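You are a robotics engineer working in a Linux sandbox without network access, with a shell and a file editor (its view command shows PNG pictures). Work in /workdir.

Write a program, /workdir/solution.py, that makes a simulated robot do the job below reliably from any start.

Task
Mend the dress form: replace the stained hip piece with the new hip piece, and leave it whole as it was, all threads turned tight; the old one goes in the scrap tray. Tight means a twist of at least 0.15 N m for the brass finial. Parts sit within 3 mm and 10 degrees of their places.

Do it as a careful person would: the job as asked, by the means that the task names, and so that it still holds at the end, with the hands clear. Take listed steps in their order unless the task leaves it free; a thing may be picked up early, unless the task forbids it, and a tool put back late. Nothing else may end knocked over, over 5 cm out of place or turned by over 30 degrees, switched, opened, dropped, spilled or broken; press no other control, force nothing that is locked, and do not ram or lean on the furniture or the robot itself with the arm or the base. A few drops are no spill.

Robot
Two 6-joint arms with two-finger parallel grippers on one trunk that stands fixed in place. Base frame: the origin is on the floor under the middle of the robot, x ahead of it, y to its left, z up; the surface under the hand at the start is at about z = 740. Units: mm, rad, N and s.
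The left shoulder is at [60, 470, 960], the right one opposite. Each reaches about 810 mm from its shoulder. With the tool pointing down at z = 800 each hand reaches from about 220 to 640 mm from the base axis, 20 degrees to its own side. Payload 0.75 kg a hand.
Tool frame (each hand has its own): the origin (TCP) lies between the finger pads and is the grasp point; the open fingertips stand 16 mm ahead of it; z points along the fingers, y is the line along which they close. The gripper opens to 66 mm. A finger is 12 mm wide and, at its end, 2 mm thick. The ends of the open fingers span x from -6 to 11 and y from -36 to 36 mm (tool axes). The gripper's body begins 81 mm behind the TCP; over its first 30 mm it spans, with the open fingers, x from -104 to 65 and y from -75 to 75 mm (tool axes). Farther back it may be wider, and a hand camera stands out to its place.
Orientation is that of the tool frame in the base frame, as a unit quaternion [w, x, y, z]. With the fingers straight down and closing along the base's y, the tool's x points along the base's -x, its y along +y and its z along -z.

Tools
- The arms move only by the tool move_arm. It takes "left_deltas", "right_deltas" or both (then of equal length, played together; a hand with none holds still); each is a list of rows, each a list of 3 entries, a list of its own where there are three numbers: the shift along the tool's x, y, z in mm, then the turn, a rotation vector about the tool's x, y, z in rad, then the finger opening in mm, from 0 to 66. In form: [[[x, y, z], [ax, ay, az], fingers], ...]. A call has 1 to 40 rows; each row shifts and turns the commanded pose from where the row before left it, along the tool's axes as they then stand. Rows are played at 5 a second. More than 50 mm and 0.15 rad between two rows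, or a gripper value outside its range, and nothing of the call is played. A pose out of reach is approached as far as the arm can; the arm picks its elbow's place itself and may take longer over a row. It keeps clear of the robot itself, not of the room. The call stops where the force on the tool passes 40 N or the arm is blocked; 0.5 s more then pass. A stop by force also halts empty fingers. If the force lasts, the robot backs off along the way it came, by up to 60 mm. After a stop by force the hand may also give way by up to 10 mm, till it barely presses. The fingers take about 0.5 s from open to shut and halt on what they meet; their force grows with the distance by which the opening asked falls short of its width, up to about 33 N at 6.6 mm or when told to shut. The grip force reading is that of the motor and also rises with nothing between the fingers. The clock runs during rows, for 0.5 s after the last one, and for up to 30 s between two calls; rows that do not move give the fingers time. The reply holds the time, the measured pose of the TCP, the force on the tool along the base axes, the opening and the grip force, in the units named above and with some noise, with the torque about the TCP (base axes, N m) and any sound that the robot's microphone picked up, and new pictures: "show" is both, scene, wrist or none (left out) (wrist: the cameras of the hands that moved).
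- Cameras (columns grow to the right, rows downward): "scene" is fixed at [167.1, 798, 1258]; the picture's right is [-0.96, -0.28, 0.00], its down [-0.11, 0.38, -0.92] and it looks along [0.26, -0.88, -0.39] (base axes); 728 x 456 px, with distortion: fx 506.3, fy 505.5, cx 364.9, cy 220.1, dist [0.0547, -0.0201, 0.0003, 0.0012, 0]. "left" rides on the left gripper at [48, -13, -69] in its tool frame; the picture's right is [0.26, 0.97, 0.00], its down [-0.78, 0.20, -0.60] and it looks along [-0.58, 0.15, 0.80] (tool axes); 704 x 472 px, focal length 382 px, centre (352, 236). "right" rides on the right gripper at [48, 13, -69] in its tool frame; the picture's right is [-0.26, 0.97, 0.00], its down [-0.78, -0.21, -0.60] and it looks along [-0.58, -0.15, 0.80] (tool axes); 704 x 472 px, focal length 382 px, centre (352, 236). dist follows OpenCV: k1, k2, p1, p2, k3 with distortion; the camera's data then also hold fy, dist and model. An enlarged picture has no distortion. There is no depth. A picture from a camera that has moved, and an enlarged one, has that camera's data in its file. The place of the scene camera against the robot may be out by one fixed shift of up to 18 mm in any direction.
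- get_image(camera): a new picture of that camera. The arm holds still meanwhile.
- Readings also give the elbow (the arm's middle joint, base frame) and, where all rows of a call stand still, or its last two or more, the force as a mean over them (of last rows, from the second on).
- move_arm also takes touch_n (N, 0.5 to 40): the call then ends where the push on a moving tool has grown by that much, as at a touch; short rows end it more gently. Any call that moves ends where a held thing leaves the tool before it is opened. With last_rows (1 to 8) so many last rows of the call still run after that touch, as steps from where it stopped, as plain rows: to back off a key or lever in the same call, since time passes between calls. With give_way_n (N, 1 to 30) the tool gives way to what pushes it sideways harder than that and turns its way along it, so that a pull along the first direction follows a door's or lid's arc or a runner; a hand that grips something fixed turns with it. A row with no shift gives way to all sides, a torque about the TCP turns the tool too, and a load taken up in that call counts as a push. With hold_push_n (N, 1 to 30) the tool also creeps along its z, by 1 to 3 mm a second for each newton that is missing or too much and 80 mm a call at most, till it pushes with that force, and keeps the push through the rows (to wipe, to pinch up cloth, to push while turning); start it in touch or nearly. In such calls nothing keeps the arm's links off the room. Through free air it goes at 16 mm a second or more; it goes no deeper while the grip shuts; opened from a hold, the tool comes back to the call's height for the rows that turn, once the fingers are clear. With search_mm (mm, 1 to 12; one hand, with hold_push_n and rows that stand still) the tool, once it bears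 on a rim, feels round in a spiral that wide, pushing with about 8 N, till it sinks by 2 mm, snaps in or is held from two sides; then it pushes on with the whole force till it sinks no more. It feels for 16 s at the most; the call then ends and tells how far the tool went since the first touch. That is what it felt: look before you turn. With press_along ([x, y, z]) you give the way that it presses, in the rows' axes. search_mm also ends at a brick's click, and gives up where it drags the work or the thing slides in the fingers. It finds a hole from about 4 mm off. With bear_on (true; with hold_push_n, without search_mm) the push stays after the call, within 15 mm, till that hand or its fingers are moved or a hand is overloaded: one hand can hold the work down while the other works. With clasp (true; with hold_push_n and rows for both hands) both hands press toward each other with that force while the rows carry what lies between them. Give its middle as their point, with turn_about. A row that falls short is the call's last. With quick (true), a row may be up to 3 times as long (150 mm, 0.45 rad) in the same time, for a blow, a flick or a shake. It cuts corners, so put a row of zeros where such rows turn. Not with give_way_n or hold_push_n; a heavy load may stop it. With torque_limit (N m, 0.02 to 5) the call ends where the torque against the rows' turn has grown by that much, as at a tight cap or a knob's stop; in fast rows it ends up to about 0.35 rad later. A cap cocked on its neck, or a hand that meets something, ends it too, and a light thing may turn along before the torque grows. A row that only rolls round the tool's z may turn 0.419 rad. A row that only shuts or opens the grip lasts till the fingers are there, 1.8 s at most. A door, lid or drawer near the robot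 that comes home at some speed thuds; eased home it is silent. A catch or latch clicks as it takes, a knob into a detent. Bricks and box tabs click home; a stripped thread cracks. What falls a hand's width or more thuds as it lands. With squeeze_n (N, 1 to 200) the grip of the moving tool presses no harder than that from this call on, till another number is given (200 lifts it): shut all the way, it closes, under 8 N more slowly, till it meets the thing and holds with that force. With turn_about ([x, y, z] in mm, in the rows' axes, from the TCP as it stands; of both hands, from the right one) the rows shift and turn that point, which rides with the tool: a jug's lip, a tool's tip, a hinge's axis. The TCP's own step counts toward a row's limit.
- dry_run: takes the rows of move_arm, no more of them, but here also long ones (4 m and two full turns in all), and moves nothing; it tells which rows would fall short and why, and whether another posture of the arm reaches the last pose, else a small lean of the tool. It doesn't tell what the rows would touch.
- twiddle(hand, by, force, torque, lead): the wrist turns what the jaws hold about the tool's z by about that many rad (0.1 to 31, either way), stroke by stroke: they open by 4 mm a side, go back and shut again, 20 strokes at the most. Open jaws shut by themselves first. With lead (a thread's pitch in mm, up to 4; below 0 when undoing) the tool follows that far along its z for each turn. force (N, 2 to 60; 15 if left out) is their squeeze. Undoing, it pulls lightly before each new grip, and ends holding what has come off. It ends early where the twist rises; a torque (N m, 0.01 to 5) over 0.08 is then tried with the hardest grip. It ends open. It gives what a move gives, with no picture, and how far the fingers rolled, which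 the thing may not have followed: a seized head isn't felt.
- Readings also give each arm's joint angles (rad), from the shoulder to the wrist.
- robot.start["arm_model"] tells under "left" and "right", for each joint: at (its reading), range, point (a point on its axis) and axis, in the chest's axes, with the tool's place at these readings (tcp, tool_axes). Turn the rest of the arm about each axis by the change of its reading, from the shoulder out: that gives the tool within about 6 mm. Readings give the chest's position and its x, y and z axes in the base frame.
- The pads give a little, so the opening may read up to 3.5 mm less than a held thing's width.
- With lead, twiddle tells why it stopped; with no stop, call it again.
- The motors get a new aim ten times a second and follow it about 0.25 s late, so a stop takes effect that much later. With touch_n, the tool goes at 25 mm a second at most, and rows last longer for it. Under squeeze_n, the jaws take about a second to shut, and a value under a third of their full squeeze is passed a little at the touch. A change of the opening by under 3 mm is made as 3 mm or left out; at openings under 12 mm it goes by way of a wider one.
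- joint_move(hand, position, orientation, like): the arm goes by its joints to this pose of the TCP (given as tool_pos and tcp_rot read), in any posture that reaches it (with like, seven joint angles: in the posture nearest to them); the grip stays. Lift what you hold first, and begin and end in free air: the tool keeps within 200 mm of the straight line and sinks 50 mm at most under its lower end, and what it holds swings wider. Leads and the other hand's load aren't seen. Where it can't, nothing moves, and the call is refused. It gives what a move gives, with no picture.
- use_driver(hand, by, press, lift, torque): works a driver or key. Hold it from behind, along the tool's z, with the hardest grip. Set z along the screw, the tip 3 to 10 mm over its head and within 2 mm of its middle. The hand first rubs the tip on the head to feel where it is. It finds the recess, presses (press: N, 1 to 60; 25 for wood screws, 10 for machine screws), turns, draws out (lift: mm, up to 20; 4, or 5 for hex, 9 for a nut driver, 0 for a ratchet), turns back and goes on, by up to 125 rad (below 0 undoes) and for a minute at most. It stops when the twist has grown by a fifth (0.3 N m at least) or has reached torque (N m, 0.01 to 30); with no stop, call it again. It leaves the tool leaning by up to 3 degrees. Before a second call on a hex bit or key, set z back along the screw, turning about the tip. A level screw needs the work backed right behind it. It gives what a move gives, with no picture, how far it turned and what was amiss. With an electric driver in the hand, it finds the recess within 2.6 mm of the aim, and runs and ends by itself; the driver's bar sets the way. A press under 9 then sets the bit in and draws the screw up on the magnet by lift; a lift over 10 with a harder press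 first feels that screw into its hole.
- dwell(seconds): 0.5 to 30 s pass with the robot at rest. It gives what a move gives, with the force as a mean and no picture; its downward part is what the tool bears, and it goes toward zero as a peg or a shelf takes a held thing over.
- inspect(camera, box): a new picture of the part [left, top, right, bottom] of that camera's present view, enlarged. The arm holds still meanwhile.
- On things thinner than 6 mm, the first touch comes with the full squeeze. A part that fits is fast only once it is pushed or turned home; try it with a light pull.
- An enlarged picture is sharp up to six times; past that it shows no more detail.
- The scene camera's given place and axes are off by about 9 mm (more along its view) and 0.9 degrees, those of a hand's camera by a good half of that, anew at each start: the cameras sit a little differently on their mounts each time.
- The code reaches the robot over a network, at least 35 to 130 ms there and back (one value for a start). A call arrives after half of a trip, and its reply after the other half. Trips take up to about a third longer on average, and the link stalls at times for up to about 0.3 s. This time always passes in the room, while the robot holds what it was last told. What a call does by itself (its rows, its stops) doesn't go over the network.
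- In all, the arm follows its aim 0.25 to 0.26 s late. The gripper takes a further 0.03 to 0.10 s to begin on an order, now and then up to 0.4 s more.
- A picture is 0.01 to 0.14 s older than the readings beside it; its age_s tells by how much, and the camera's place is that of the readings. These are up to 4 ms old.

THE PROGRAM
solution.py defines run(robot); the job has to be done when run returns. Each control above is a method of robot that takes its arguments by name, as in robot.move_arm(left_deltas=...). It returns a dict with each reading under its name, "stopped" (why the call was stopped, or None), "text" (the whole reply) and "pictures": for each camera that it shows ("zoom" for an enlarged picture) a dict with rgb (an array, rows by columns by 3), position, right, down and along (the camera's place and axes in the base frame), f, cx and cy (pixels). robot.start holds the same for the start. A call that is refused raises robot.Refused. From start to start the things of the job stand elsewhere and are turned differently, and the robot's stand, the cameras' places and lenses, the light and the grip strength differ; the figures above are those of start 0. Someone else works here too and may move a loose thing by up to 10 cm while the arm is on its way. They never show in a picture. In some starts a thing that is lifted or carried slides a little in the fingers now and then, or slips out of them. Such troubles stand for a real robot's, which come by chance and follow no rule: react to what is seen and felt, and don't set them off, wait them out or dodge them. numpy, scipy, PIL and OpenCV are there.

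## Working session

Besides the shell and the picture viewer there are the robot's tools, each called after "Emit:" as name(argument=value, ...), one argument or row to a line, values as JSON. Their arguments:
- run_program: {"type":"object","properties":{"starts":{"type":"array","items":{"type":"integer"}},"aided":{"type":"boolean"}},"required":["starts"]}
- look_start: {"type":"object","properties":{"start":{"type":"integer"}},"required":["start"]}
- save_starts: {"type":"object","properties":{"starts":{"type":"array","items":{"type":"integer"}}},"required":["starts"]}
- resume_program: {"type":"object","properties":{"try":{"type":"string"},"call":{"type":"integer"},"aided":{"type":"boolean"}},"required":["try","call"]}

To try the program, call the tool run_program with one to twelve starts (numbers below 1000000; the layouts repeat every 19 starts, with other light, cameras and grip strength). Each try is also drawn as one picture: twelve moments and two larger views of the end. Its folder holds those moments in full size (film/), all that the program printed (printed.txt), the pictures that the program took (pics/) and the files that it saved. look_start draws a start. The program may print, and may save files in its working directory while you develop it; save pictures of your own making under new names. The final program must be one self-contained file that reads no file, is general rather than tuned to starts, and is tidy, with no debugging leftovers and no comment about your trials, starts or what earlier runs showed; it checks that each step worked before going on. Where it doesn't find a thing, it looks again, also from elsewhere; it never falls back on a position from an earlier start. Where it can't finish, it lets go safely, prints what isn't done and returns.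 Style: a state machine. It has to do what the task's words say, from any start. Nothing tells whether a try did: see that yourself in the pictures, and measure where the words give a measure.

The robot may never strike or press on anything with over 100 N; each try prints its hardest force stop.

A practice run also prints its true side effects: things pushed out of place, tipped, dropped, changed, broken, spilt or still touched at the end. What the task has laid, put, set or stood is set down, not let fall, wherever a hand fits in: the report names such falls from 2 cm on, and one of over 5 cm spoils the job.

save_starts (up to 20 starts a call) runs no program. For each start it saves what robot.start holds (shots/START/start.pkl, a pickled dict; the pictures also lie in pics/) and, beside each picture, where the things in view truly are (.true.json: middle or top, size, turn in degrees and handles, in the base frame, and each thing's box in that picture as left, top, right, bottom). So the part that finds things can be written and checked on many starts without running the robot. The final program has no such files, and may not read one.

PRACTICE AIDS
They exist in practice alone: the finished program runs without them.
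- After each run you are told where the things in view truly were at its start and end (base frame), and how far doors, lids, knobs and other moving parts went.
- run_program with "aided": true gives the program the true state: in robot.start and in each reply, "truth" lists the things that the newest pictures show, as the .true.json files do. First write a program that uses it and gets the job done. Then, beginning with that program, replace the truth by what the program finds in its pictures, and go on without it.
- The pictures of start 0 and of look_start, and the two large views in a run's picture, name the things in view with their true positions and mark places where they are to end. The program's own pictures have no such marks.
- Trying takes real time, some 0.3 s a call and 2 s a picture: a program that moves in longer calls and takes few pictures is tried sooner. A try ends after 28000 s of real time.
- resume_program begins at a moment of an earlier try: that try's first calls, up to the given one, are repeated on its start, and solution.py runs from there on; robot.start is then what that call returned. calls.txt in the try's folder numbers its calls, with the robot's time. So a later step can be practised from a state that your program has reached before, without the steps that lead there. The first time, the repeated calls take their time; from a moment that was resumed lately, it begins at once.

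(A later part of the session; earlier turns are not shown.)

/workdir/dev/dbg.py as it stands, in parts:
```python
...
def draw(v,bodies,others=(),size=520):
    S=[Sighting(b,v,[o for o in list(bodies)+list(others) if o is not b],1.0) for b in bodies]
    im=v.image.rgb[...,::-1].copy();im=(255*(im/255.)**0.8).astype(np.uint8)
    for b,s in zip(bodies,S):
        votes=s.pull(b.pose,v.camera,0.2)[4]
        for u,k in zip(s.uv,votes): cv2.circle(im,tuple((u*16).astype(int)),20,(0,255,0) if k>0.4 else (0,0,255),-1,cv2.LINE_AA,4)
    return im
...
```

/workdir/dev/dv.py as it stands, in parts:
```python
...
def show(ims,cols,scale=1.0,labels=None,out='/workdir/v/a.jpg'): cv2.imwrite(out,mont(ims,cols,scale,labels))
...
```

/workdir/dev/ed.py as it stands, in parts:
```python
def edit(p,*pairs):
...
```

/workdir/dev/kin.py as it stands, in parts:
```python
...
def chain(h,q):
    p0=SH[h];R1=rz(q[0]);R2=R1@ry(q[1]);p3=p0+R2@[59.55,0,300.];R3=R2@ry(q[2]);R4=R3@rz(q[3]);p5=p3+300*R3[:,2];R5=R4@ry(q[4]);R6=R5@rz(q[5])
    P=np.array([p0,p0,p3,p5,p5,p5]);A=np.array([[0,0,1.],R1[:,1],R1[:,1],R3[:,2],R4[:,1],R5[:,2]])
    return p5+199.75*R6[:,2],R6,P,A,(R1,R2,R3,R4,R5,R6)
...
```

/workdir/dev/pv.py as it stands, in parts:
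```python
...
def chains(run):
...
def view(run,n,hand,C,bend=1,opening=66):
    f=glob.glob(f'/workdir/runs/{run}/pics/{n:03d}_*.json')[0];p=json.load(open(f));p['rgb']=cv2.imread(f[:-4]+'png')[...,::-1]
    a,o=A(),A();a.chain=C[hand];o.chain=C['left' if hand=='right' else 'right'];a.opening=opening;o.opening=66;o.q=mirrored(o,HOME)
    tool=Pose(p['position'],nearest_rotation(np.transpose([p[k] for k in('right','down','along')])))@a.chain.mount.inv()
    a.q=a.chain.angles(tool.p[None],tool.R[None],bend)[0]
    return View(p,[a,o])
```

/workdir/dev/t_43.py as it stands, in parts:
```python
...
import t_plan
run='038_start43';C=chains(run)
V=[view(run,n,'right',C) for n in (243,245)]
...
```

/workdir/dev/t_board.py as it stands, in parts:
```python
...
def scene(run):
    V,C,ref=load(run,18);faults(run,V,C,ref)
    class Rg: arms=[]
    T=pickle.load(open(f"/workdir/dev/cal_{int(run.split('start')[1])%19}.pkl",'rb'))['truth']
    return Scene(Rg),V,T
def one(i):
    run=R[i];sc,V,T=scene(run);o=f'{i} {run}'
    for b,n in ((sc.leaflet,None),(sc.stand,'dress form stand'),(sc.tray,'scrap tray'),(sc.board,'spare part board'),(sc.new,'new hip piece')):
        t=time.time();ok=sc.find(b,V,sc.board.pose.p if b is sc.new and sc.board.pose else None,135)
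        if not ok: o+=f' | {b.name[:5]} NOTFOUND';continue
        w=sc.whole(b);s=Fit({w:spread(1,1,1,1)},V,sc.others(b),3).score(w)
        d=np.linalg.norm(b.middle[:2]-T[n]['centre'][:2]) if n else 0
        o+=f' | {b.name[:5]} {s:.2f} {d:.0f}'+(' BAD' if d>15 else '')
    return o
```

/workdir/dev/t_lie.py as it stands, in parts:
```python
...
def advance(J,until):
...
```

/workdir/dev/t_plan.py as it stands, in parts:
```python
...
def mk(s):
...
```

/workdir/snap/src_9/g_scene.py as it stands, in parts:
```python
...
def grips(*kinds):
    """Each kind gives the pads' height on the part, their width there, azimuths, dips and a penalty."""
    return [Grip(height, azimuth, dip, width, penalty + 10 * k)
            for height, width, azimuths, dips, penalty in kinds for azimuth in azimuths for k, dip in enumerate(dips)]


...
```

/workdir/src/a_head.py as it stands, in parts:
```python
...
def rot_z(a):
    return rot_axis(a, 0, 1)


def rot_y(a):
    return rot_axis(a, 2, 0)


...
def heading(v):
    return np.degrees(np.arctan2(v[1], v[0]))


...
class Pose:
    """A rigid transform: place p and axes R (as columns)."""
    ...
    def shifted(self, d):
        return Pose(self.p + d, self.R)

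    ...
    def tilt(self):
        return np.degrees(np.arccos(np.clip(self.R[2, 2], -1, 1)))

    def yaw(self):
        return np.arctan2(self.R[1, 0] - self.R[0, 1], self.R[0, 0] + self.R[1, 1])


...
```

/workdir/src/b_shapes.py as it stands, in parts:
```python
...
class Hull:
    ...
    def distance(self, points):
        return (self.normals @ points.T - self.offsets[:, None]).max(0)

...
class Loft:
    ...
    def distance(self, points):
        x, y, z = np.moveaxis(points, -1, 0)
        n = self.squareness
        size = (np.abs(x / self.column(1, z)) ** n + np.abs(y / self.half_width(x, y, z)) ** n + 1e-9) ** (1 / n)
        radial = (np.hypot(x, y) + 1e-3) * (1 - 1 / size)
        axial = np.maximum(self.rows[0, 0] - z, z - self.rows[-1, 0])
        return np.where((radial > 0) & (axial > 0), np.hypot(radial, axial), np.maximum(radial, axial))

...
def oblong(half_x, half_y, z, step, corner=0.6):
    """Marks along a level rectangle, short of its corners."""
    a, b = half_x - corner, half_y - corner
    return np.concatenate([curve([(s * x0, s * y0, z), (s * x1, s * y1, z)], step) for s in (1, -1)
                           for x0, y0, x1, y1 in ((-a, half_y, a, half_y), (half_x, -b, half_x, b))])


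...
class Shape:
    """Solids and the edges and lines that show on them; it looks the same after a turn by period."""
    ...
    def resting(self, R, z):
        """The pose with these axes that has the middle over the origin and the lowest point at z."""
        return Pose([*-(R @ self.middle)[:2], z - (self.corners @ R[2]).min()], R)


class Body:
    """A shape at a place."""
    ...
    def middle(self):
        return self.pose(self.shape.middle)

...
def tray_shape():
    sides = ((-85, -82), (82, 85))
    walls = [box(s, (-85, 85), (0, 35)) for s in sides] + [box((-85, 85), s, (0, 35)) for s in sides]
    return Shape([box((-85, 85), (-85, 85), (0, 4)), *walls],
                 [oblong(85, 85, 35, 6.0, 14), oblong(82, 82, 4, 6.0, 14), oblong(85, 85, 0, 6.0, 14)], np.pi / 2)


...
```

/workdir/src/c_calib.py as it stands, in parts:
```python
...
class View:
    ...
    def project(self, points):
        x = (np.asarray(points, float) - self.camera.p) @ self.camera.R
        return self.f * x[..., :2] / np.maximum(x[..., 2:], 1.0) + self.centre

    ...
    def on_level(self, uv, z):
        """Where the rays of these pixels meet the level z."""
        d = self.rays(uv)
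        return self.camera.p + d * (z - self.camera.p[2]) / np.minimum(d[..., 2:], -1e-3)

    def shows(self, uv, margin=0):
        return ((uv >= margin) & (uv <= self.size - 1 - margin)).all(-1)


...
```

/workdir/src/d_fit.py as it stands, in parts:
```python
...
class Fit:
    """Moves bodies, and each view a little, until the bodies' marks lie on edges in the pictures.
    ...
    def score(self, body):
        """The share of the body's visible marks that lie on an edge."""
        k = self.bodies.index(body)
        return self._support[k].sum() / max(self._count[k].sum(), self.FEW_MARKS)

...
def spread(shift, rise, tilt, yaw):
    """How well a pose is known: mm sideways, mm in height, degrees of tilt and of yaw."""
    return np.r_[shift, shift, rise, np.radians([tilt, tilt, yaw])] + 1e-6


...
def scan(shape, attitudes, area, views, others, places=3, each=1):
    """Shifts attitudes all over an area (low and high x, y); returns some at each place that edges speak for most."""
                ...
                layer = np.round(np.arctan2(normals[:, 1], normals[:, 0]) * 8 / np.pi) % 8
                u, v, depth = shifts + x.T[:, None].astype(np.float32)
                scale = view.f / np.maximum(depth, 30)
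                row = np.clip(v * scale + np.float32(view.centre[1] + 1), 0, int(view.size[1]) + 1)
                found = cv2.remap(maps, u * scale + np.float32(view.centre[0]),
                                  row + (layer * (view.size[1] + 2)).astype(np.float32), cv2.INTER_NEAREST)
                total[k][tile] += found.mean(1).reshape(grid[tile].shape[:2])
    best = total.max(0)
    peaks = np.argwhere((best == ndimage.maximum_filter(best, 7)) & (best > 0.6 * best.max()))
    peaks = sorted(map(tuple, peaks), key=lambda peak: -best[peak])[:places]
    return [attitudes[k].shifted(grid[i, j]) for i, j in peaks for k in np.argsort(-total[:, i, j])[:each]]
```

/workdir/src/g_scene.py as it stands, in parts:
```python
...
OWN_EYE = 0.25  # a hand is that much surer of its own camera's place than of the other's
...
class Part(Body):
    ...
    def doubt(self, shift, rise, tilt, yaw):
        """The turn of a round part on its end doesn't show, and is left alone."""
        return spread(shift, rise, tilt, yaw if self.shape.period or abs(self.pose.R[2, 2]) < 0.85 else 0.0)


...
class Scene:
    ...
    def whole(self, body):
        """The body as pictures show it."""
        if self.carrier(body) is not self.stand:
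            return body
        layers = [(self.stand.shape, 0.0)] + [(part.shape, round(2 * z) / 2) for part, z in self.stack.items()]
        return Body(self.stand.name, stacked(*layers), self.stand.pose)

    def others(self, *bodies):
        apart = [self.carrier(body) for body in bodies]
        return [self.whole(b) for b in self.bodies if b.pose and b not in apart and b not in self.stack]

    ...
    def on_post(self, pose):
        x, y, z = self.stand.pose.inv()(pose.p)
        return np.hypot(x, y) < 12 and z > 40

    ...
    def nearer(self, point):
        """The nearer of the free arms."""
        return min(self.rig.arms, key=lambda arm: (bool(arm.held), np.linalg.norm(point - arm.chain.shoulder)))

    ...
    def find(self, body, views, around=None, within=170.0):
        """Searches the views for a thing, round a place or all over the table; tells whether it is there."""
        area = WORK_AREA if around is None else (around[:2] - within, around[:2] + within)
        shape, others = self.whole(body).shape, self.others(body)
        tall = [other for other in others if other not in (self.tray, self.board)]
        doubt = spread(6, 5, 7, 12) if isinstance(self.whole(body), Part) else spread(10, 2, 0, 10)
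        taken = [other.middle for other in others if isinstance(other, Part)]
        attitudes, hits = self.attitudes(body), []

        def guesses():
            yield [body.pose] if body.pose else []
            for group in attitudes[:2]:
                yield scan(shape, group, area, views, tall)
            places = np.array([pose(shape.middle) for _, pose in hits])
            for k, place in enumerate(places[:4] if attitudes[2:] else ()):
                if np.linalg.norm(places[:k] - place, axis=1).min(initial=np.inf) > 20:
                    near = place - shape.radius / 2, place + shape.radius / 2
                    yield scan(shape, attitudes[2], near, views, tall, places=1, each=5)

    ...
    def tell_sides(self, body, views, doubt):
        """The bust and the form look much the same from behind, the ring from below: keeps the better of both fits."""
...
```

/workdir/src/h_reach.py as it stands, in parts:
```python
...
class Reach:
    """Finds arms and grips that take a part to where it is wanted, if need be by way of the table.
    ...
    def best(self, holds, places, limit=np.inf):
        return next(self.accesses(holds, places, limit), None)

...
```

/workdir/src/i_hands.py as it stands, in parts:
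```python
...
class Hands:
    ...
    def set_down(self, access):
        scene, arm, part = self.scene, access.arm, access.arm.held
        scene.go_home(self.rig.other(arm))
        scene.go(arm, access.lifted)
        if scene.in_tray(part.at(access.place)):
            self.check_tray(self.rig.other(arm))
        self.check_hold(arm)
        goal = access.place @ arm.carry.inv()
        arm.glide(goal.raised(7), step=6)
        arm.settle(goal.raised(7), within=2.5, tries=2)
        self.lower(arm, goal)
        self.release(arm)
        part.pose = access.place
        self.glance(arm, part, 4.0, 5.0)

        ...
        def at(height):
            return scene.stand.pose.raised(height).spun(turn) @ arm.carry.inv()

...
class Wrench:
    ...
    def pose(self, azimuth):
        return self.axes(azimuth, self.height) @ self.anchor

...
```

View /workdir/v/a.jpg

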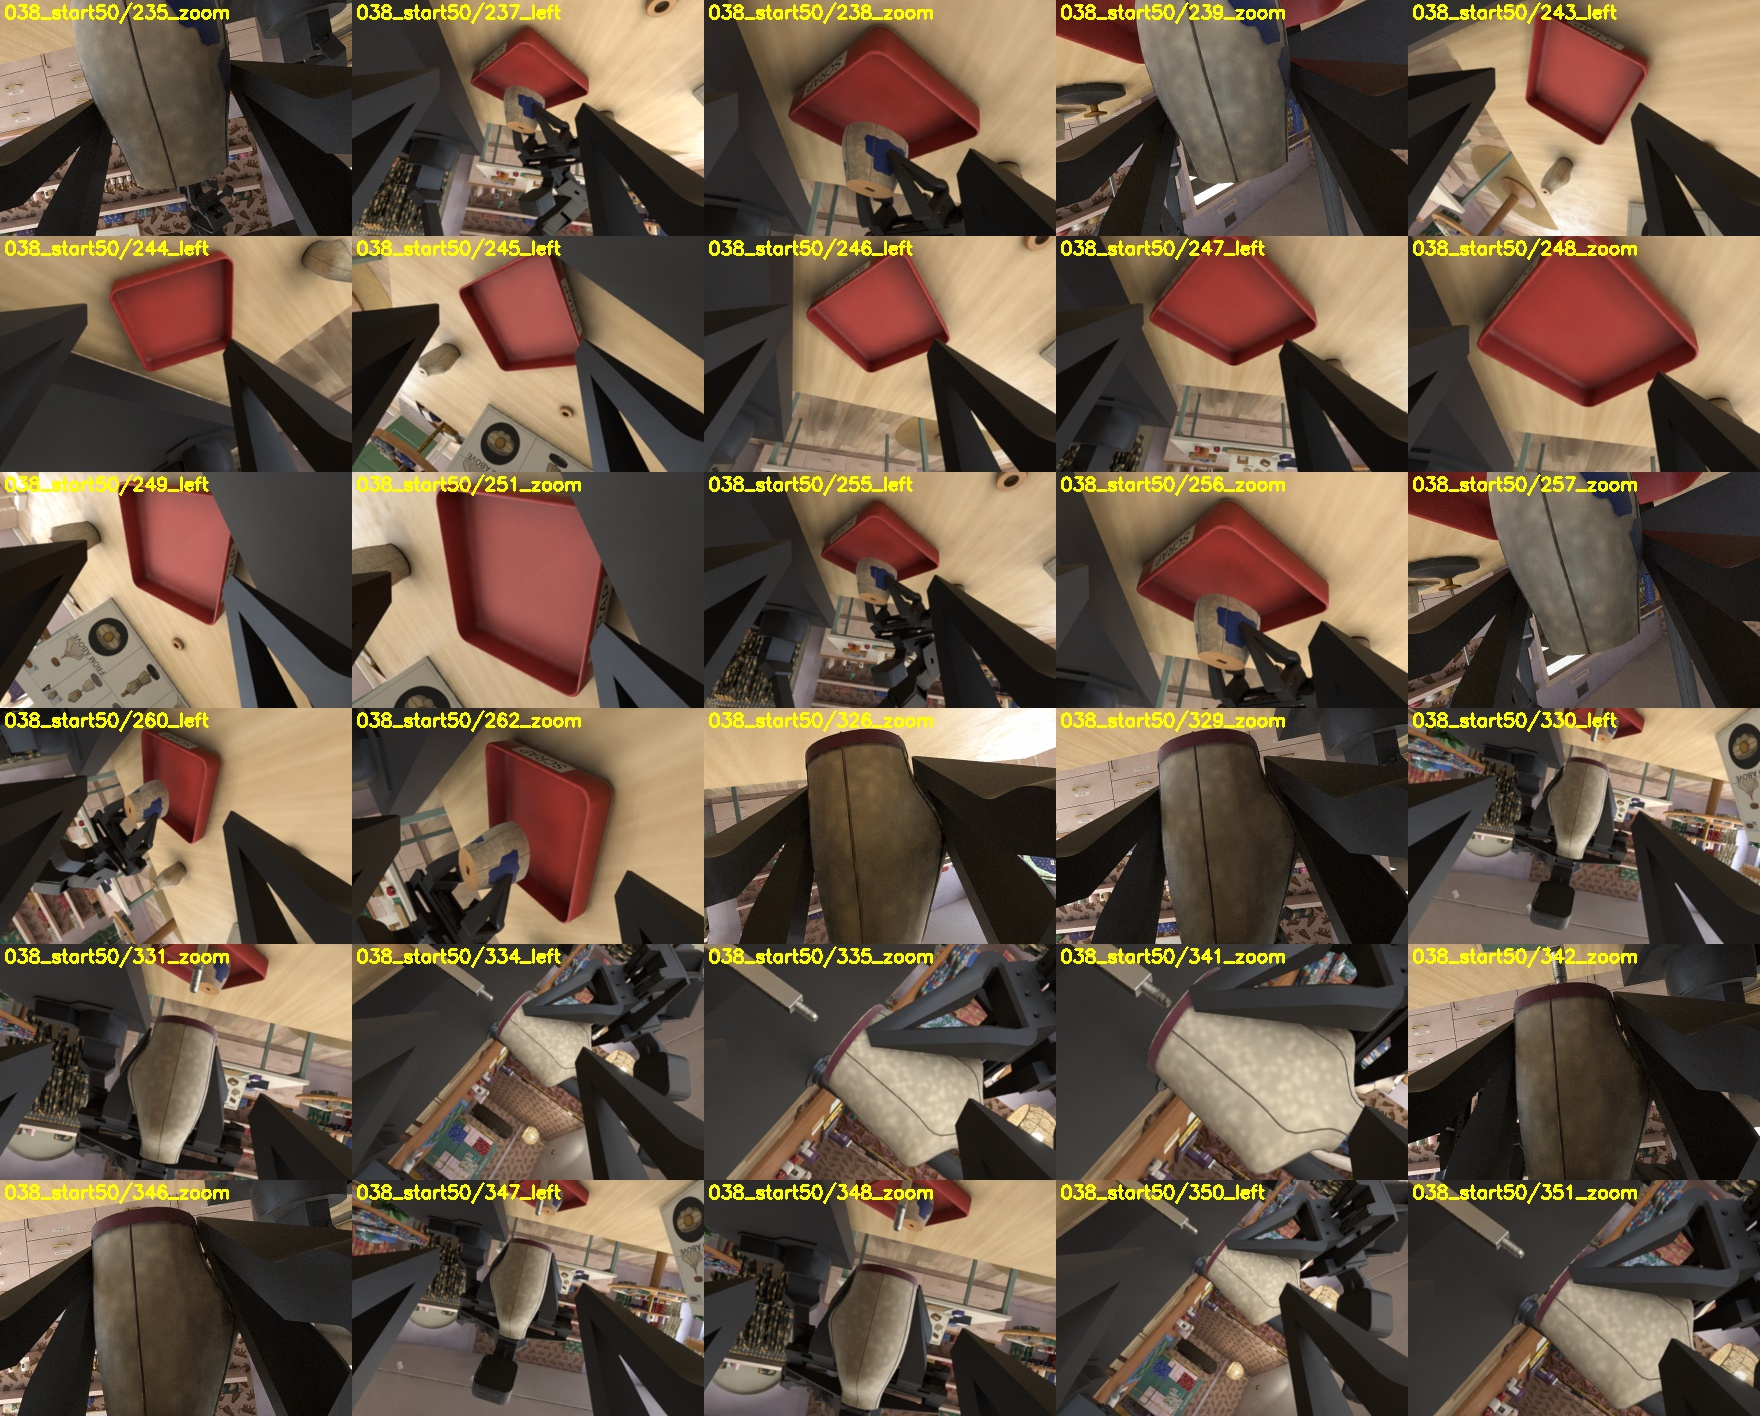

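View /workdir/v/b.jpg

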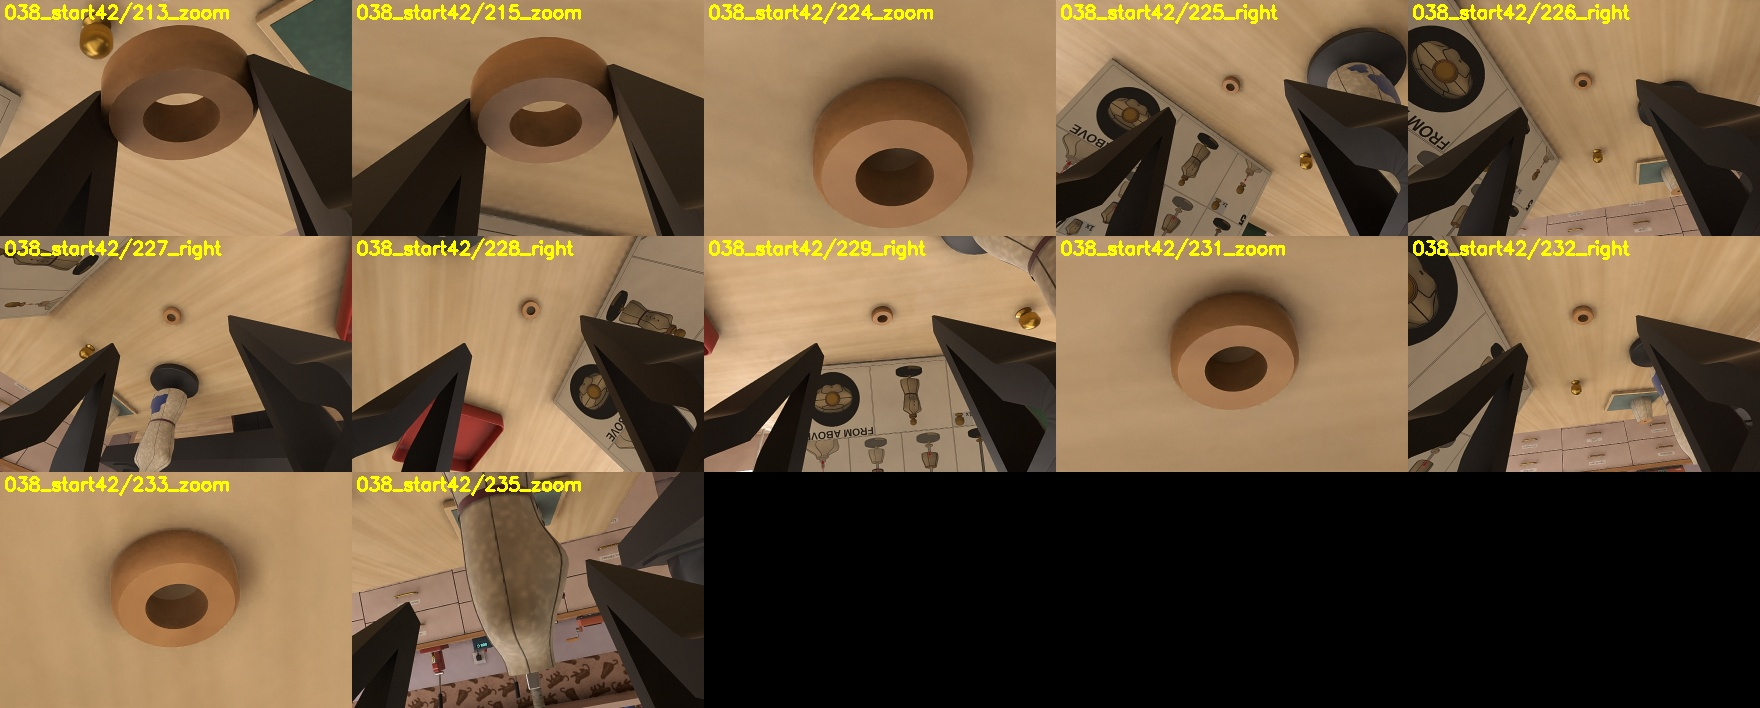

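```bash
cd /workdir/dev; cat > t_42.py <<'E'
from pv import *
import t_plan
run='038_start42';C=chains(run)
V=[view(run,n,'right',C) for n in (231,233)]
J=t_plan.mk(42%19);sc=J.scene
for a in J.rig.arms: a.chain.faults=C[a.hand].faults
sc.stack.pop(sc.finial);sc.stack.pop(sc.ring);sc.finial.pose=Pose([330,550,740])
W=[view(run,n,'right',C) for n in (225,226,227,228)]
sc.ring.pose=None
print(sc.find(sc.ring,W,W[0].on_level(np.array([350.,170]),745)),sc.ring.pose.p,sc.ring.pose.tilt())
print(sc.find(sc.ring,V,sc.ring.middle,16),sc.ring.pose.p,sc.ring.pose.tilt())
sc.tell_sides(sc.ring,V,spread(3,3,4,4));print(sc.ring.pose.p,sc.ring.pose.tilt())
v=view(run,224,'right',C,opening=50);r=sc.ring;true=r.pose;ims=[]
for d in ([0,0,0],[2,0,0],[-2,0,0],[0,2,0],[0,-2,0],[4,0,0],[-4,0,0],[0,4,0],[0,-4,0],[0,0,3],[0,0,-3]):
    r.pose=Pose(true.p+d);o=[]
    for reach in (8,4):
        f=Fit({r:r.doubt(4,2,2.5,5)},[v],[],reach,OWN_EYE);o+=[round(f.score(r),2),f.pose(r).p-true.p]
        if reach==8: ims.append(draw(v,[r.at(f.pose(r))],size=400))
    print(d,*o)
show(ims,4)
E
python3 t_42.py
cat > t_50.py <<'E'
from pv import *
import t_board
run='038_start50';sc,V,T=t_board.scene(run);C=chains(run)
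for b in (sc.leaflet,sc.stand,sc.tray): sc.find(b,V)
t=sc.tray;print(t.pose.p,np.degrees(t.pose.yaw()),T['scrap tray']);true=t.pose;ims=[]
for n in (238,248,251,256,262):
    v=view(run,n,'left',C)
    f=Fit({t:spread(3,0.1,0,1.5)},[v],[],8);print(n,f.score(t),f.pose(t).p-true.p,np.degrees(f.pose(t).yaw()-true.yaw()))
    ims.append(draw(v,[t.at(f.pose(t))],size=600))
show(ims,3,out='/workdir/v/b.jpg')
E
python3 t_50.py
```

```text
True [522.36 -72.9  745.85] 0.8623997001960922
True [522.37 -72.68 746.04] 0.35254069541482463
[522.61 -72.52 745.62] 0.5091572769996522
[0, 0, 0] 0.68 [ 0.08  0.25 -0.13] 0.68 [ 0.03  0.22 -0.08]
[2, 0, 0] 0.68 [ 0.11  0.26 -0.16] 0.68 [ 0.06  0.23 -0.1 ]
[-2, 0, 0] 0.68 [ 0.06  0.23 -0.11] 0.68 [-0.01  0.2  -0.04]
[0, 2, 0] 0.68 [ 0.1   0.26 -0.14] 0.68 [ 0.05  0.24 -0.1 ]
[0, -2, 0] 0.68 [ 0.06  0.23 -0.11] 0.68 [ 0.01  0.2  -0.06]
[4, 0, 0] 0.68 [ 0.16  0.29 -0.2 ] 0.68 [ 0.11  0.26 -0.15]
[-4, 0, 0] 0.68 [ 0.02  0.22 -0.07] 0.67 [-0.04  0.18 -0.02]
[0, 4, 0] 0.68 [ 0.11  0.28 -0.16] 0.68 [ 0.06  0.25 -0.11]
[0, -4, 0] 0.68 [ 0.06  0.22 -0.1 ] 0.68 [-0.01  0.18 -0.04]
[0, 0, 3] 0.67 [-0.13  0.12  0.12] 0.67 [-0.16  0.1   0.15]
[0, 0, -3] 0.68 [ 0.29  0.37 -0.37] 0.68 [ 0.24  0.34 -0.32]
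[ 304.76 -177.69  736.63] 52.47978419797424 {'name': 'scrap tray', 'centre': [310.0, -179.0, 757.0], 'size': [170.0, 170.0, 35.0], 'yaw': -127.0, 'tilt': 0, 'foot_top_z': [740.0, 775.0]}
238 0.37420173599252066 [ 2.33 -4.03 -0.  ] 0.16027103465259418
248 0.5799126779429579 [ 0.78 -4.29 -0.01] -0.06047890400580998
251 0.6218932691381177 [ 4.98 -1.09 -0.01] 0.060936312730839354
256 0.3769377225504706 [ 2.34 -3.95 -0.  ] 0.17060824874931316
262 0.3926127416104189 [ 2.35 -3.46  0.  ] 0.18172173878534806
```

View /workdir/v/a.jpg

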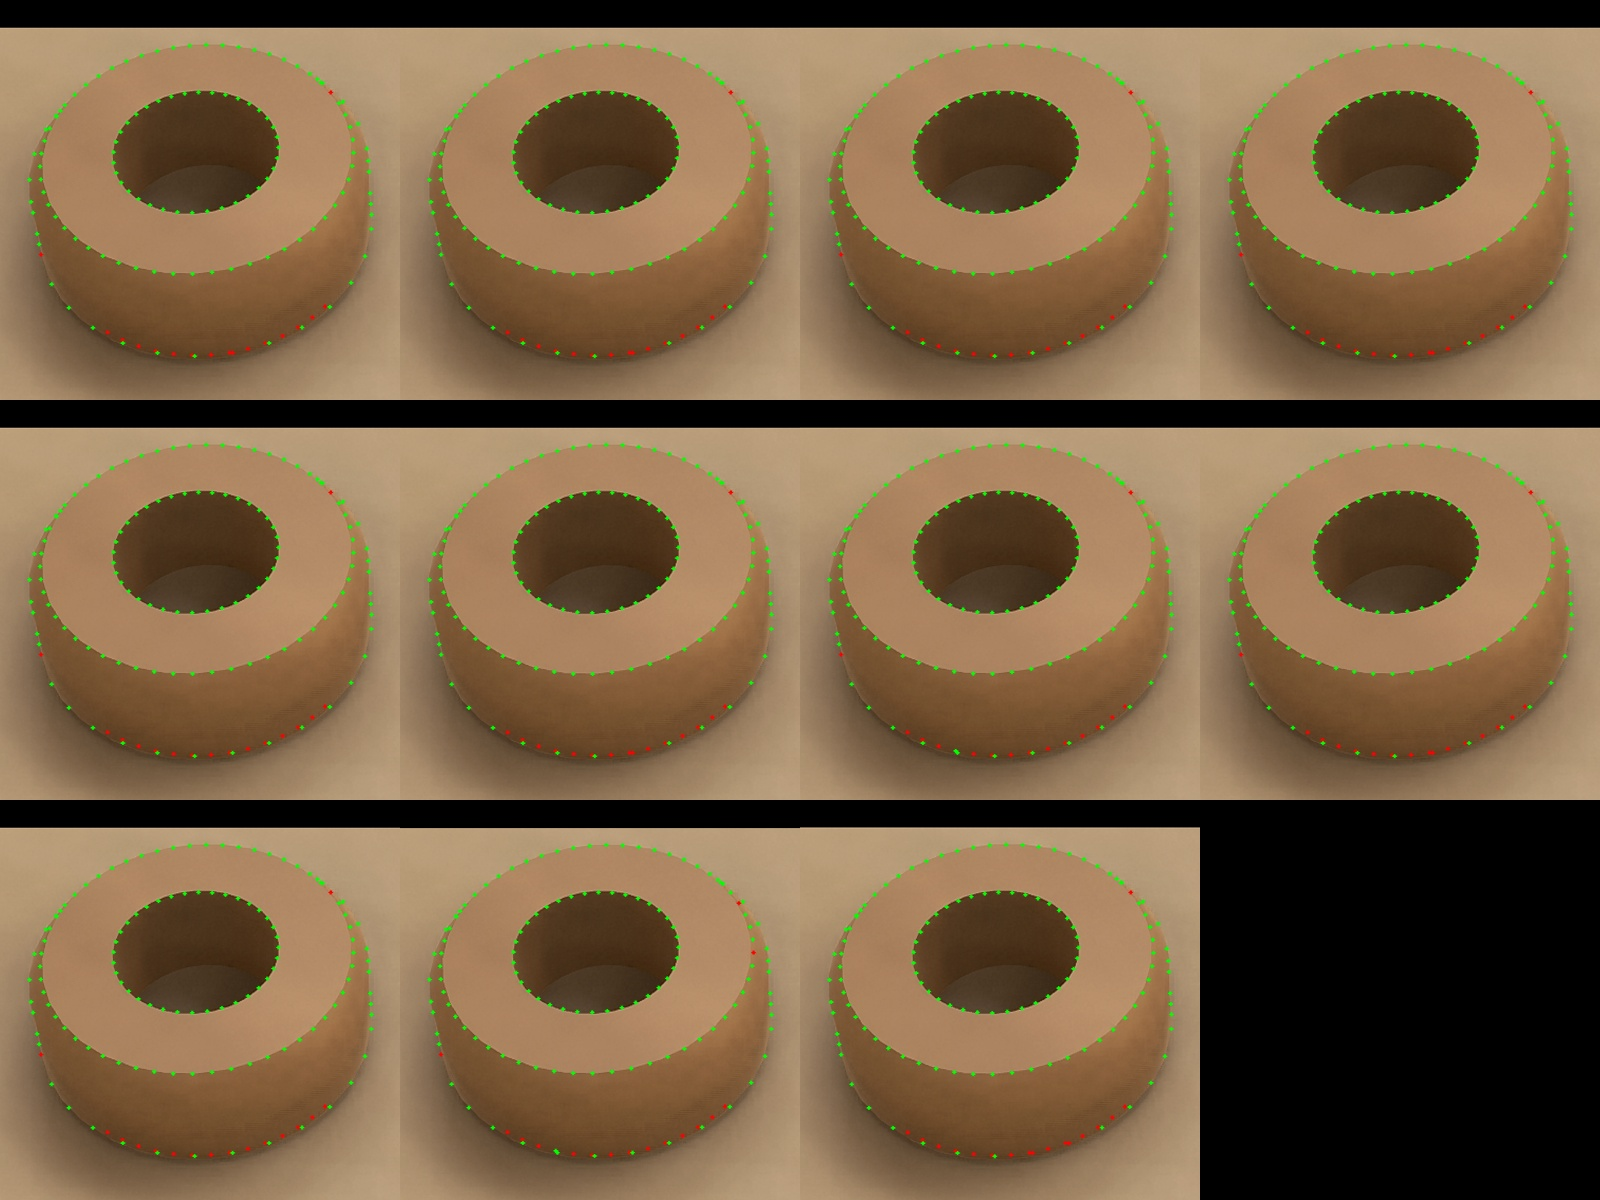

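View /workdir/v/b.jpg

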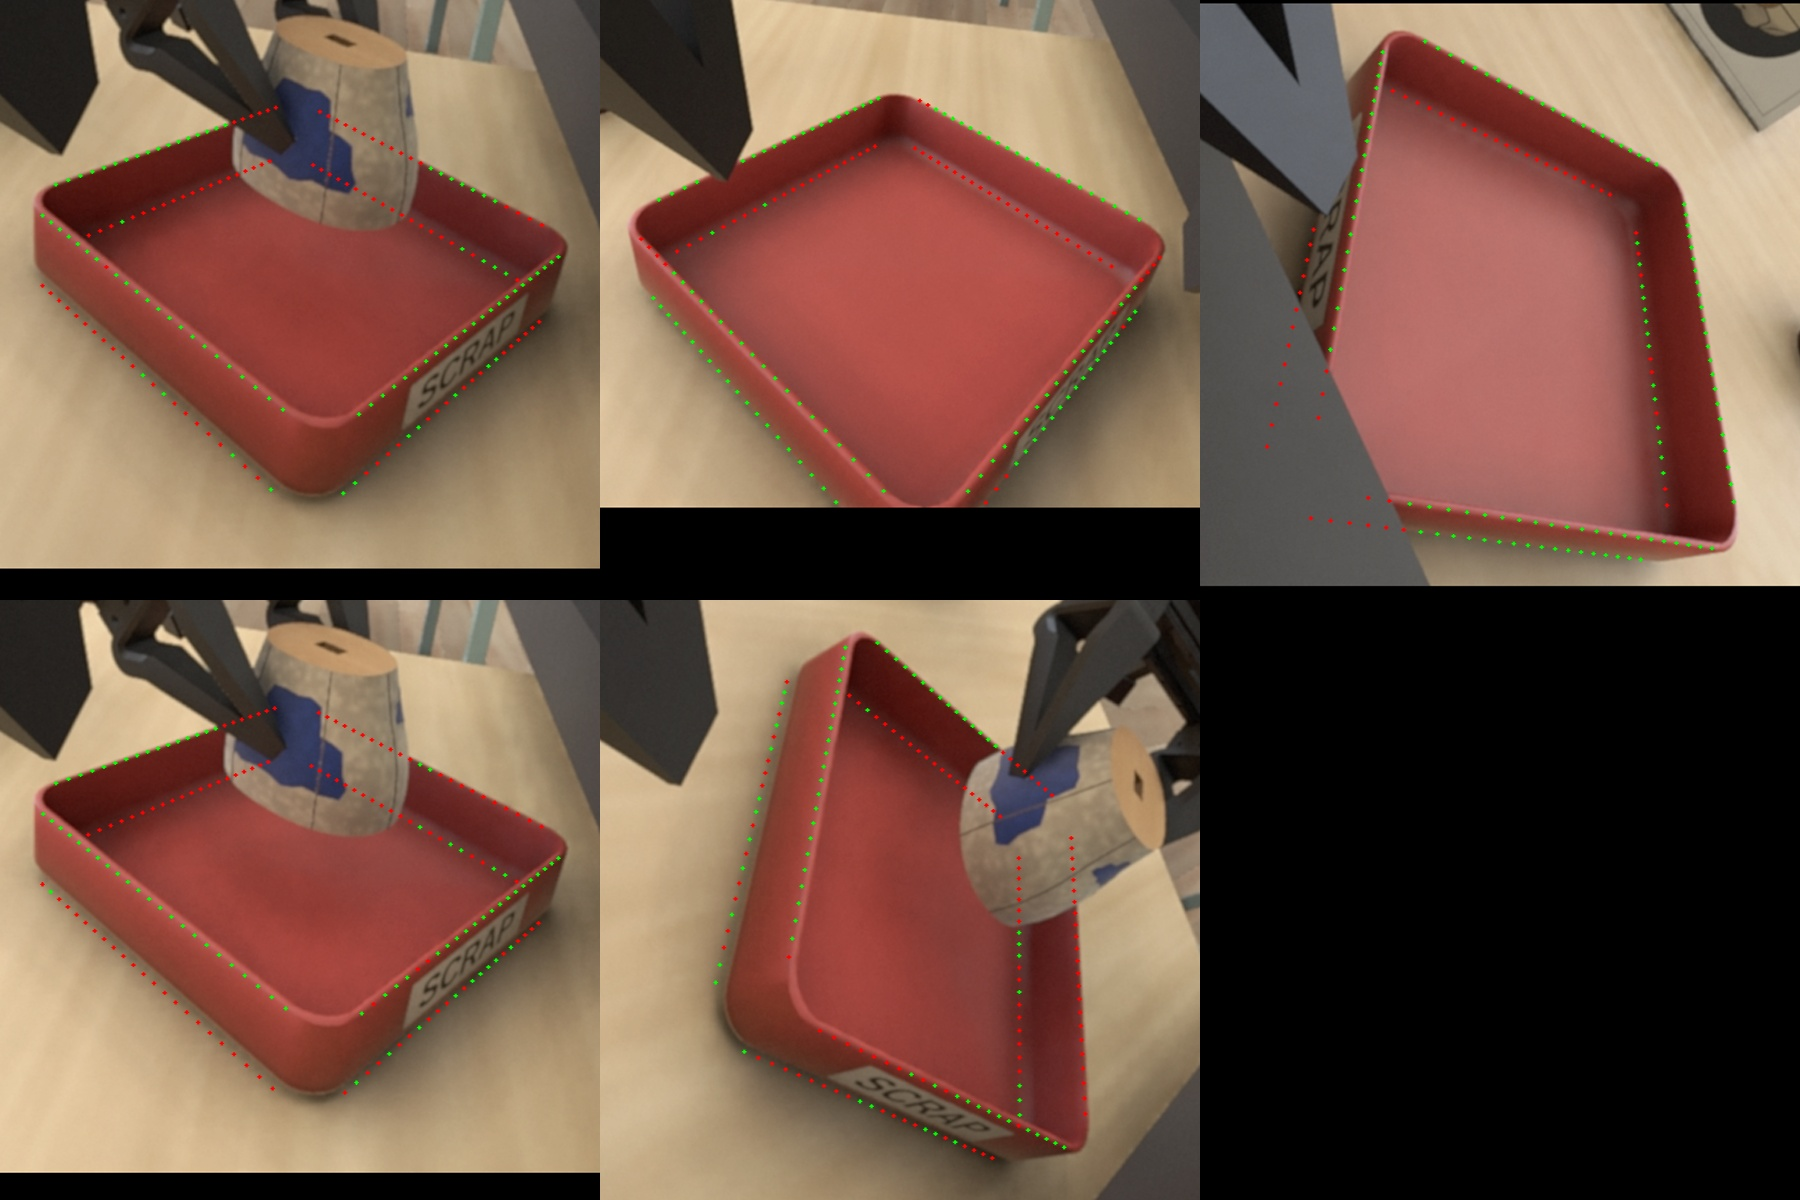

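```bash
cd /workdir/dev; cat >> t_42.py <<'E'
import t_board
s2,VV,T=t_board.scene(run);s2.find(s2.stand,VV);print('floor',s2.stand.pose.p)
for z in (740,743,746):
    r.pose=Pose([516,-76,z]);f=Fit({r:r.doubt(4,2,2.5,5)},[v],[],8,OWN_EYE);print(z,f.score(r),f.pose(r).p-true.p)
E
python3 t_42.py | tail -4
cat > t_tray.py <<'E'
from t_board import *
D=[]
for run in ('038_start41','038_start43','038_start46','038_start50','037_start33','037_start37'):
    sc,V,T=scene(run);sc.find(sc.stand,V);sc.find(sc.tray,V)
    V=[v for v in V if v.shows(v.project(sc.tray.middle[None]),30).all()]
    D.append((sc,V,T));print(run,len(V),sc.stand.pose.p[2],sc.tray.pose.p[2])
sol=tray_shape().solids
def test(marks):
    sh=Shape(sol,marks,np.pi/2);o=[]
    for sc,V,T in D:
        b=Body('t',sh,sc.tray.pose);f=Fit({b:spread(5,5,0,2)},V,sc.others(sc.tray),4);o.append((f.score(b),f.pose(b).p[2]-sc.stand.pose.p[2]))
    return np.mean(o,0)
top=oblong(85,85,35,6.,14)
print('now',test([top,oblong(82,82,4,6.,14),oblong(85,85,0,6.,14)]))
for a in (83.5,84.2,85): print('top',a,test([oblong(a,a,35,6.,14)]))
for a,z in ((85,2),(85,4),(84,2),(83,1),(83,3),(82,2),(81,0),(84,4)): print('bottom',a,z,test([top,oblong(a,a,z,6.,14)]))
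for a,z in ((82,6),(82,8),(80,4),(80,6),(78,4),(81,8)): print('inner',a,z,test([top,oblong(a,a,z,6.,14)]))
E
python3 t_tray.py
```

```text
floor [385.95  37.79 741.94]
740 0.18769376529174878 [-4.61 -2.8  -4.12]
743 0.1471599742125305 [-5.77 -3.71 -1.58]
746 0.6750726659827829 [-0.1   0.14  0.05]
038_start41 12 739.654460944823 735.6752652172801
038_start43 12 740.0579608137525 737.2444446539654
038_start46 12 743.5152125712049 739.0280218353179
038_start50 11 739.4953550241173 736.6296051991532
037_start33 12 739.9546691928736 737.9191481923021
037_start37 11 740.8622355927539 739.3100071166302
now [ 0.6  -3.45]
top 83.5 [0.84 0.8 ]
top 84.2 [ 0.86 -1.02]
top 85 [ 0.82 -2.76]
bottom 85 2 [ 0.69 -3.54]
bottom 85 4 [ 0.73 -3.62]
bottom 84 2 [ 0.82 -2.76]
bottom 83 1 [ 0.82 -2.76]
bottom 83 3 [ 0.82 -2.76]
bottom 82 2 [ 0.82 -2.76]
bottom 81 0 [ 0.82 -2.76]
bottom 84 4 [ 0.82 -2.76]
inner 82 6 [ 0.7  -2.86]
inner 82 8 [ 0.72 -3.01]
inner 80 4 [ 0.62 -2.72]
inner 80 6 [ 0.63 -2.13]
inner 78 4 [ 0.57 -2.58]
inner 81 8 [ 0.73 -3.12]
```

```bash
cd /workdir/dev; cat ed.py; cat t_lost.py; python3 - <<'E'
from ed import edit
import os; os.chdir('/workdir')
edit('src/b_shapes.py',("[oblong(85, 85, 35, 6.0, 14), oblong(82, 82, 4, 6.0, 14), oblong(85, 85, 0, 6.0, 14)]","[oblong(84, 84, 35, 6.0, 14), oblong(82, 82, 7, 6.0, 14), oblong(85, 85, 4, 6.0, 14)]"))
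edit('src/g_scene.py',("""        tall = [other for other in others if other not in (self.tray, self.board)]
        doubt = spread(6, 5, 7, 12) if isinstance(self.whole(body), Part) else spread(10, 2, 0, 10)
""","""        loose = isinstance(self.whole(body), Part)
        cover = [other for other in others if not (loose and other in (self.tray, self.board))]
        doubt = spread(6, 5, 7, 12) if loose else spread(10, 2, 0, 10)
"""),("yield scan(shape, group, area, views, tall)","yield scan(shape, group, area, views, cover)"),("near, views, tall, places=1","near, views, cover, places=1"))
edit('src/d_fit.py',("best > 0.6 * best.max()","best > 0.3 * best.max()"))
edit('src/i_hands.py',("        part.pose = access.place\n","        part.pose = access.place.shifted((part.pose.p - access.place.p) * [1, 1, 0])\n"))
E
cat > t_lie2.py <<'E'
"plans for parts that have fallen at random places, in all attitudes"
from t_lie import *
N=int(os.environ.get('N',3));ONLY=os.environ.get('ONLY','sta new bus nec fin').split()
def cases(J,s):
    sc=J.scene;sc.stack.pop(sc.finial);sc.finial.pose=Reach(sc,sc.finial).best([(sc.nearer(sc.stand.pose.p),sc.finial.grips[0])],Reach(sc,sc.finial).free_places).place
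    for i,part in enumerate((sc.old,sc.new,sc.bust,sc.ring,sc.finial)):
        rng=np.random.default_rng(100*s+i)
        advance(J,lambda J:J.part is part and (part is sc.old or not sc.on_post(sc.old.pose)))
        keep=({b:b.pose for b in sc.bodies},dict(sc.stack))
        for k in range(N if part.name[:3] in ONLY else 0):
            sc.stack.pop(part,None)
            kind={'nec':'UUD'[k%3] if k%6==5 else 'DDU'[k%3],'bus':'L','fin':'LLD'[k%3]}.get(part.name[:3],'LLD'[k%3] if s%2 else 'LLU'[k%3])
            while 1:
                p=np.r_[sc.stand.pose.p[:2]+rng.normal(0,[100,200]),0]
                R={'U':np.eye(3),'D':rot_y(np.pi),'L':part.lies[rng.integers(len(part.lies))]}[kind]
                part.pose=part.shape.resting(rot_z(rng.random()*6.28)@R,sc.floor).shifted(p)
                if sc.table_top[0][0]+40<p[0]<700 and abs(p[1])<480 and min(b.distance(part.corners).min() for b in sc.others(part))>3: break
            yield part,kind,k
            for b in sc.bodies: b.pose=keep[0][b]
            sc.stack=dict(keep[1])
def one(s):
    J=mk(s);sc=J.scene;out=[]
    for part,kind,k in cases(J,s):
        t=time.time();p=part.middle;near=min((b.distance(part.corners).min(),b.name) for b in sc.others(part));az=heading(part.pose.R[:,2])
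        try: o=advance(J,lambda J:J.part is not part)
        except Trouble as e: o=' FAIL'
        out.append(f'{s} {part.name[:3]} {k} {kind} {np.int32(p[:2])} az{az:.0f} ({near[1][:5]} {near[0]:.0f}){o} {time.time()-t:.0f}s')
    return '\n'.join(out)
E
time python3 r.py t_lie2 > lie_base.txt; grep -c . lie_base.txt; grep -c 'FAIL\|LOOP\|NOROUTE' lie_base.txt
```

```text
def edit(p,*pairs):
    p='/workdir/'+p;s=open(p).read()
    for a,b in pairs:
        if isinstance(a,tuple):
            i=s.index(a[0]);j=s.index(a[1],i) if a[1] else len(s);s=s[:i]+b+s[j:]
        else:
            assert a in s,(p,a);s=s.replace(a,b)
    open(p,'w').write(s)
from pv import *
from off import job
CASES=[('036_start13','s199.pkl','old',(237,238,240,241),(345,-140,774)),('036_start11','s295.pkl','bust',(340,341,342,343),(543,-142,768))]
def one(i):
    run,d,name,pics,true=CASES[i];J=job(f'{run}/{d}');sc=J.scene;b=getattr(sc,name);C={a.hand:a.chain for a in J.rig.arms}
    for a in J.rig.arms: a.held=None
    V=[view(run,n,'right',C) for n in pics];place=np.r_[b.pose.p[:2],sc.floor];sc.put(b,None)
    t=time.time();ok=sc.find(b,V,place);o=f'{run} {ok} {time.time()-t:.0f}s'
    if ok:
        o+=f' {b.middle.round(0)} true {true} tilt {b.pose.tilt():.0f} score {Fit({b:spread(1,1,1,1)},V,sc.others(b),3).score(b):.2f}'
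    import dbg
    cv2.imwrite(f'/workdir/v/lost{i}.jpg',np.vstack([np.hstack([dbg.draw(v,[b] if ok else [],sc.others(b)) for v in V[k:k+2]]) for k in (0,2)]))
    return o
285
70
real	5m33.326s
user	10m34.340s
sys	0m0.638s
```

```bash
cd /workdir/dev; cat > lie_stat.sh <<'E'
awk '{k=$2" "$4; n[k]++; if($0~/FAIL|LOOP|NOROUTE/) f[k]++} END{for(k in n) printf "%s %d/%d; ",k,f[k],n[k]; print ""}' $1
E
bash lie_stat.sh lie_base.txt; grep 'FAIL\|LOOP\|NOROUTE' lie_base.txt | sort -k2,2 -k4,4 -s
```

```text
fin L 2/38; new D 4/9; bus L 6/57; sta L 4/38; fin D 2/19; nec D 38/38; new U 0/10; sta D 6/9; nec U 2/19; new L 6/38; sta U 0/10; 
0 bus 1 L [644 314] az158 (leafl 4) FAIL 0s
8 bus 1 L [607 125] az-122 (leafl 35) FAIL 1s
8 bus 2 L [579  54] az160 (stand 7) FAIL 0s
14 bus 2 L [684 469] az11 (spare 160) FAIL 1s
15 bus 0 L [611 233] az-99 (stand 70) l-5>Sl l-5>Sl l-5>Sl l-5>Sl l-5>Sl l-5>Sl l-5>Sl l-5>Sl l-5>Sl l-5>Sl l-5>Sl l-5>Sl LOOP 11s
15 bus 2 L [600 140] az-134 (stand 31) FAIL 0s
1 fin 2 D [ 273 -230] az-10 (scrap 4) FAIL 0s
17 fin 2 D [601 -13] az148 (leafl 24) FAIL 0s
0 fin 0 L [399  51] az119 (stand 6) FAIL 0s
14 fin 0 L [686   4] az138 (leafl 39) FAIL 0s
0 nec 0 D [ 669 -425] az-151 (scrap 213) FAIL 0s
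0 nec 1 D [441 -87] az141 (leafl 89) FAIL 0s
1 nec 0 D [ 415 -417] az104 (scrap 28) FAIL 0s
1 nec 1 D [ 309 -181] az-55 (stand 4) FAIL 0s
2 nec 0 D [314 -68] az83 (stand 17) FAIL 0s
2 nec 1 D [272 451] az-138 (spare 104) FAIL 0s
3 nec 0 D [ 351 -147] az99 (scrap 14) FAIL 0s
3 nec 1 D [ 534 -215] az-160 (scrap 40) FAIL 0s
4 nec 0 D [444 185] az-38 (spare 38) FAIL 0s
4 nec 1 D [468 194] az-14 (spare 26) FAIL 0s
5 nec 0 D [ 421 -370] az-175 (scrap 38) FAIL 0s
5 nec 1 D [310 262] az133 (spare 28) FAIL 0s
6 nec 0 D [289 -58] az-96 (stand 59) FAIL 0s
6 nec 1 D [ 269 -119] az-173 (stand 123) FAIL 0s
7 nec 0 D [288  57] az167 (spare 63) FAIL 0s
7 nec 1 D [467   9] az20 (stand 37) FAIL 0s
8 nec 0 D [502 -46] az146 (stand 60) FAIL 0s
8 nec 1 D [ 460 -142] az-77 (scrap 37) FAIL 0s
9 nec 0 D [471 198] az-35 (stand 30) FAIL 0s
9 nec 1 D [ 578 -246] az126 (leafl 110) FAIL 0s
10 nec 0 D [372  90] az-122 (stand 34) FAIL 0s
10 nec 1 D [469 412] az122 (spare 4) FAIL 0s
11 nec 0 D [ 562 -134] az63 (leafl 30) FAIL 0s
11 nec 1 D [581  77] az24 (leafl 14) FAIL 0s
12 nec 0 D [429 297] az33 (spare 27) FAIL 0s
12 nec 1 D [325 103] az-79 (stand 13) FAIL 0s
13 nec 0 D [385  12] az98 (stand 21) FAIL 0s
13 nec 1 D [417 -45] az107 (stand 80) FAIL 0s
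14 nec 0 D [561 212] az79 (leafl 7) FAIL 0s
14 nec 1 D [484 216] az37 (spare 43) FAIL 0s
15 nec 0 D [541 208] az-84 (stand 16) FAIL 0s
15 nec 1 D [409 283] az-160 (spare 7) FAIL 0s
16 nec 0 D [547 -66] az-6 (leafl 67) FAIL 0s
16 nec 1 D [635 261] az106 (spare 95) FAIL 0s
17 nec 0 D [ 460 -133] az-126 (stand 11) FAIL 0s
17 nec 1 D [ 481 -159] az149 (stand 41) FAIL 0s
18 nec 0 D [ 613 -132] az99 (stand 49) FAIL 0s
18 nec 1 D [327  63] az125 (spare 92) FAIL 0s
14 nec 2 U [579  46] az0 (leafl 11) FAIL 0s
16 nec 2 U [686  -2] az0 (leafl 29) FAIL 0s
3 new 2 D [543 162] az-30 (spare 6) FAIL 0s
5 new 2 D [357 -66] az165 (stand 5) FAIL 0s
15 new 2 D [297 223] az-12 (neck  37) FAIL 0s
17 new 2 D [ 602 -205] az-55 (finia 18) FAIL 0s
7 new 0 L [ 467 -220] az89 (finia 7) FAIL 1s
8 new 0 L [571 179] az-168 (spare 31) FAIL 1s
9 new 0 L [ 680 -235] az144 (leafl 67) FAIL 0s
10 new 0 L [686  80] az1 (leafl 9) FAIL 0s
15 new 0 L [602 118] az80 (stand 50) FAIL 0s
15 new 1 L [462  47] az-37 (bust  4) FAIL 0s
1 sta 2 D [215 115] az67 (spare 8) FAIL 0s
5 sta 2 D [316 -64] az-152 (stand 21) FAIL 0s
9 sta 2 D [563 -23] az47 (leafl 3) FAIL 0s
11 sta 2 D [441 -60] az67 (scrap 8) FAIL 0s
13 sta 2 D [402 -58] az-60 (stand 63) FAIL 0s
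17 sta 2 D [421  92] az8 (spare 49) FAIL 1s
3 sta 1 L [589  78] az-143 (neck  28) FAIL 0s
7 sta 1 L [ 518 -129] az160 (finia 20) FAIL 0s
15 sta 1 L [596 263] az-69 (spare 52) FAIL 1s
17 sta 1 L [639 155] az-78 (new h 43) FAIL 0s
```

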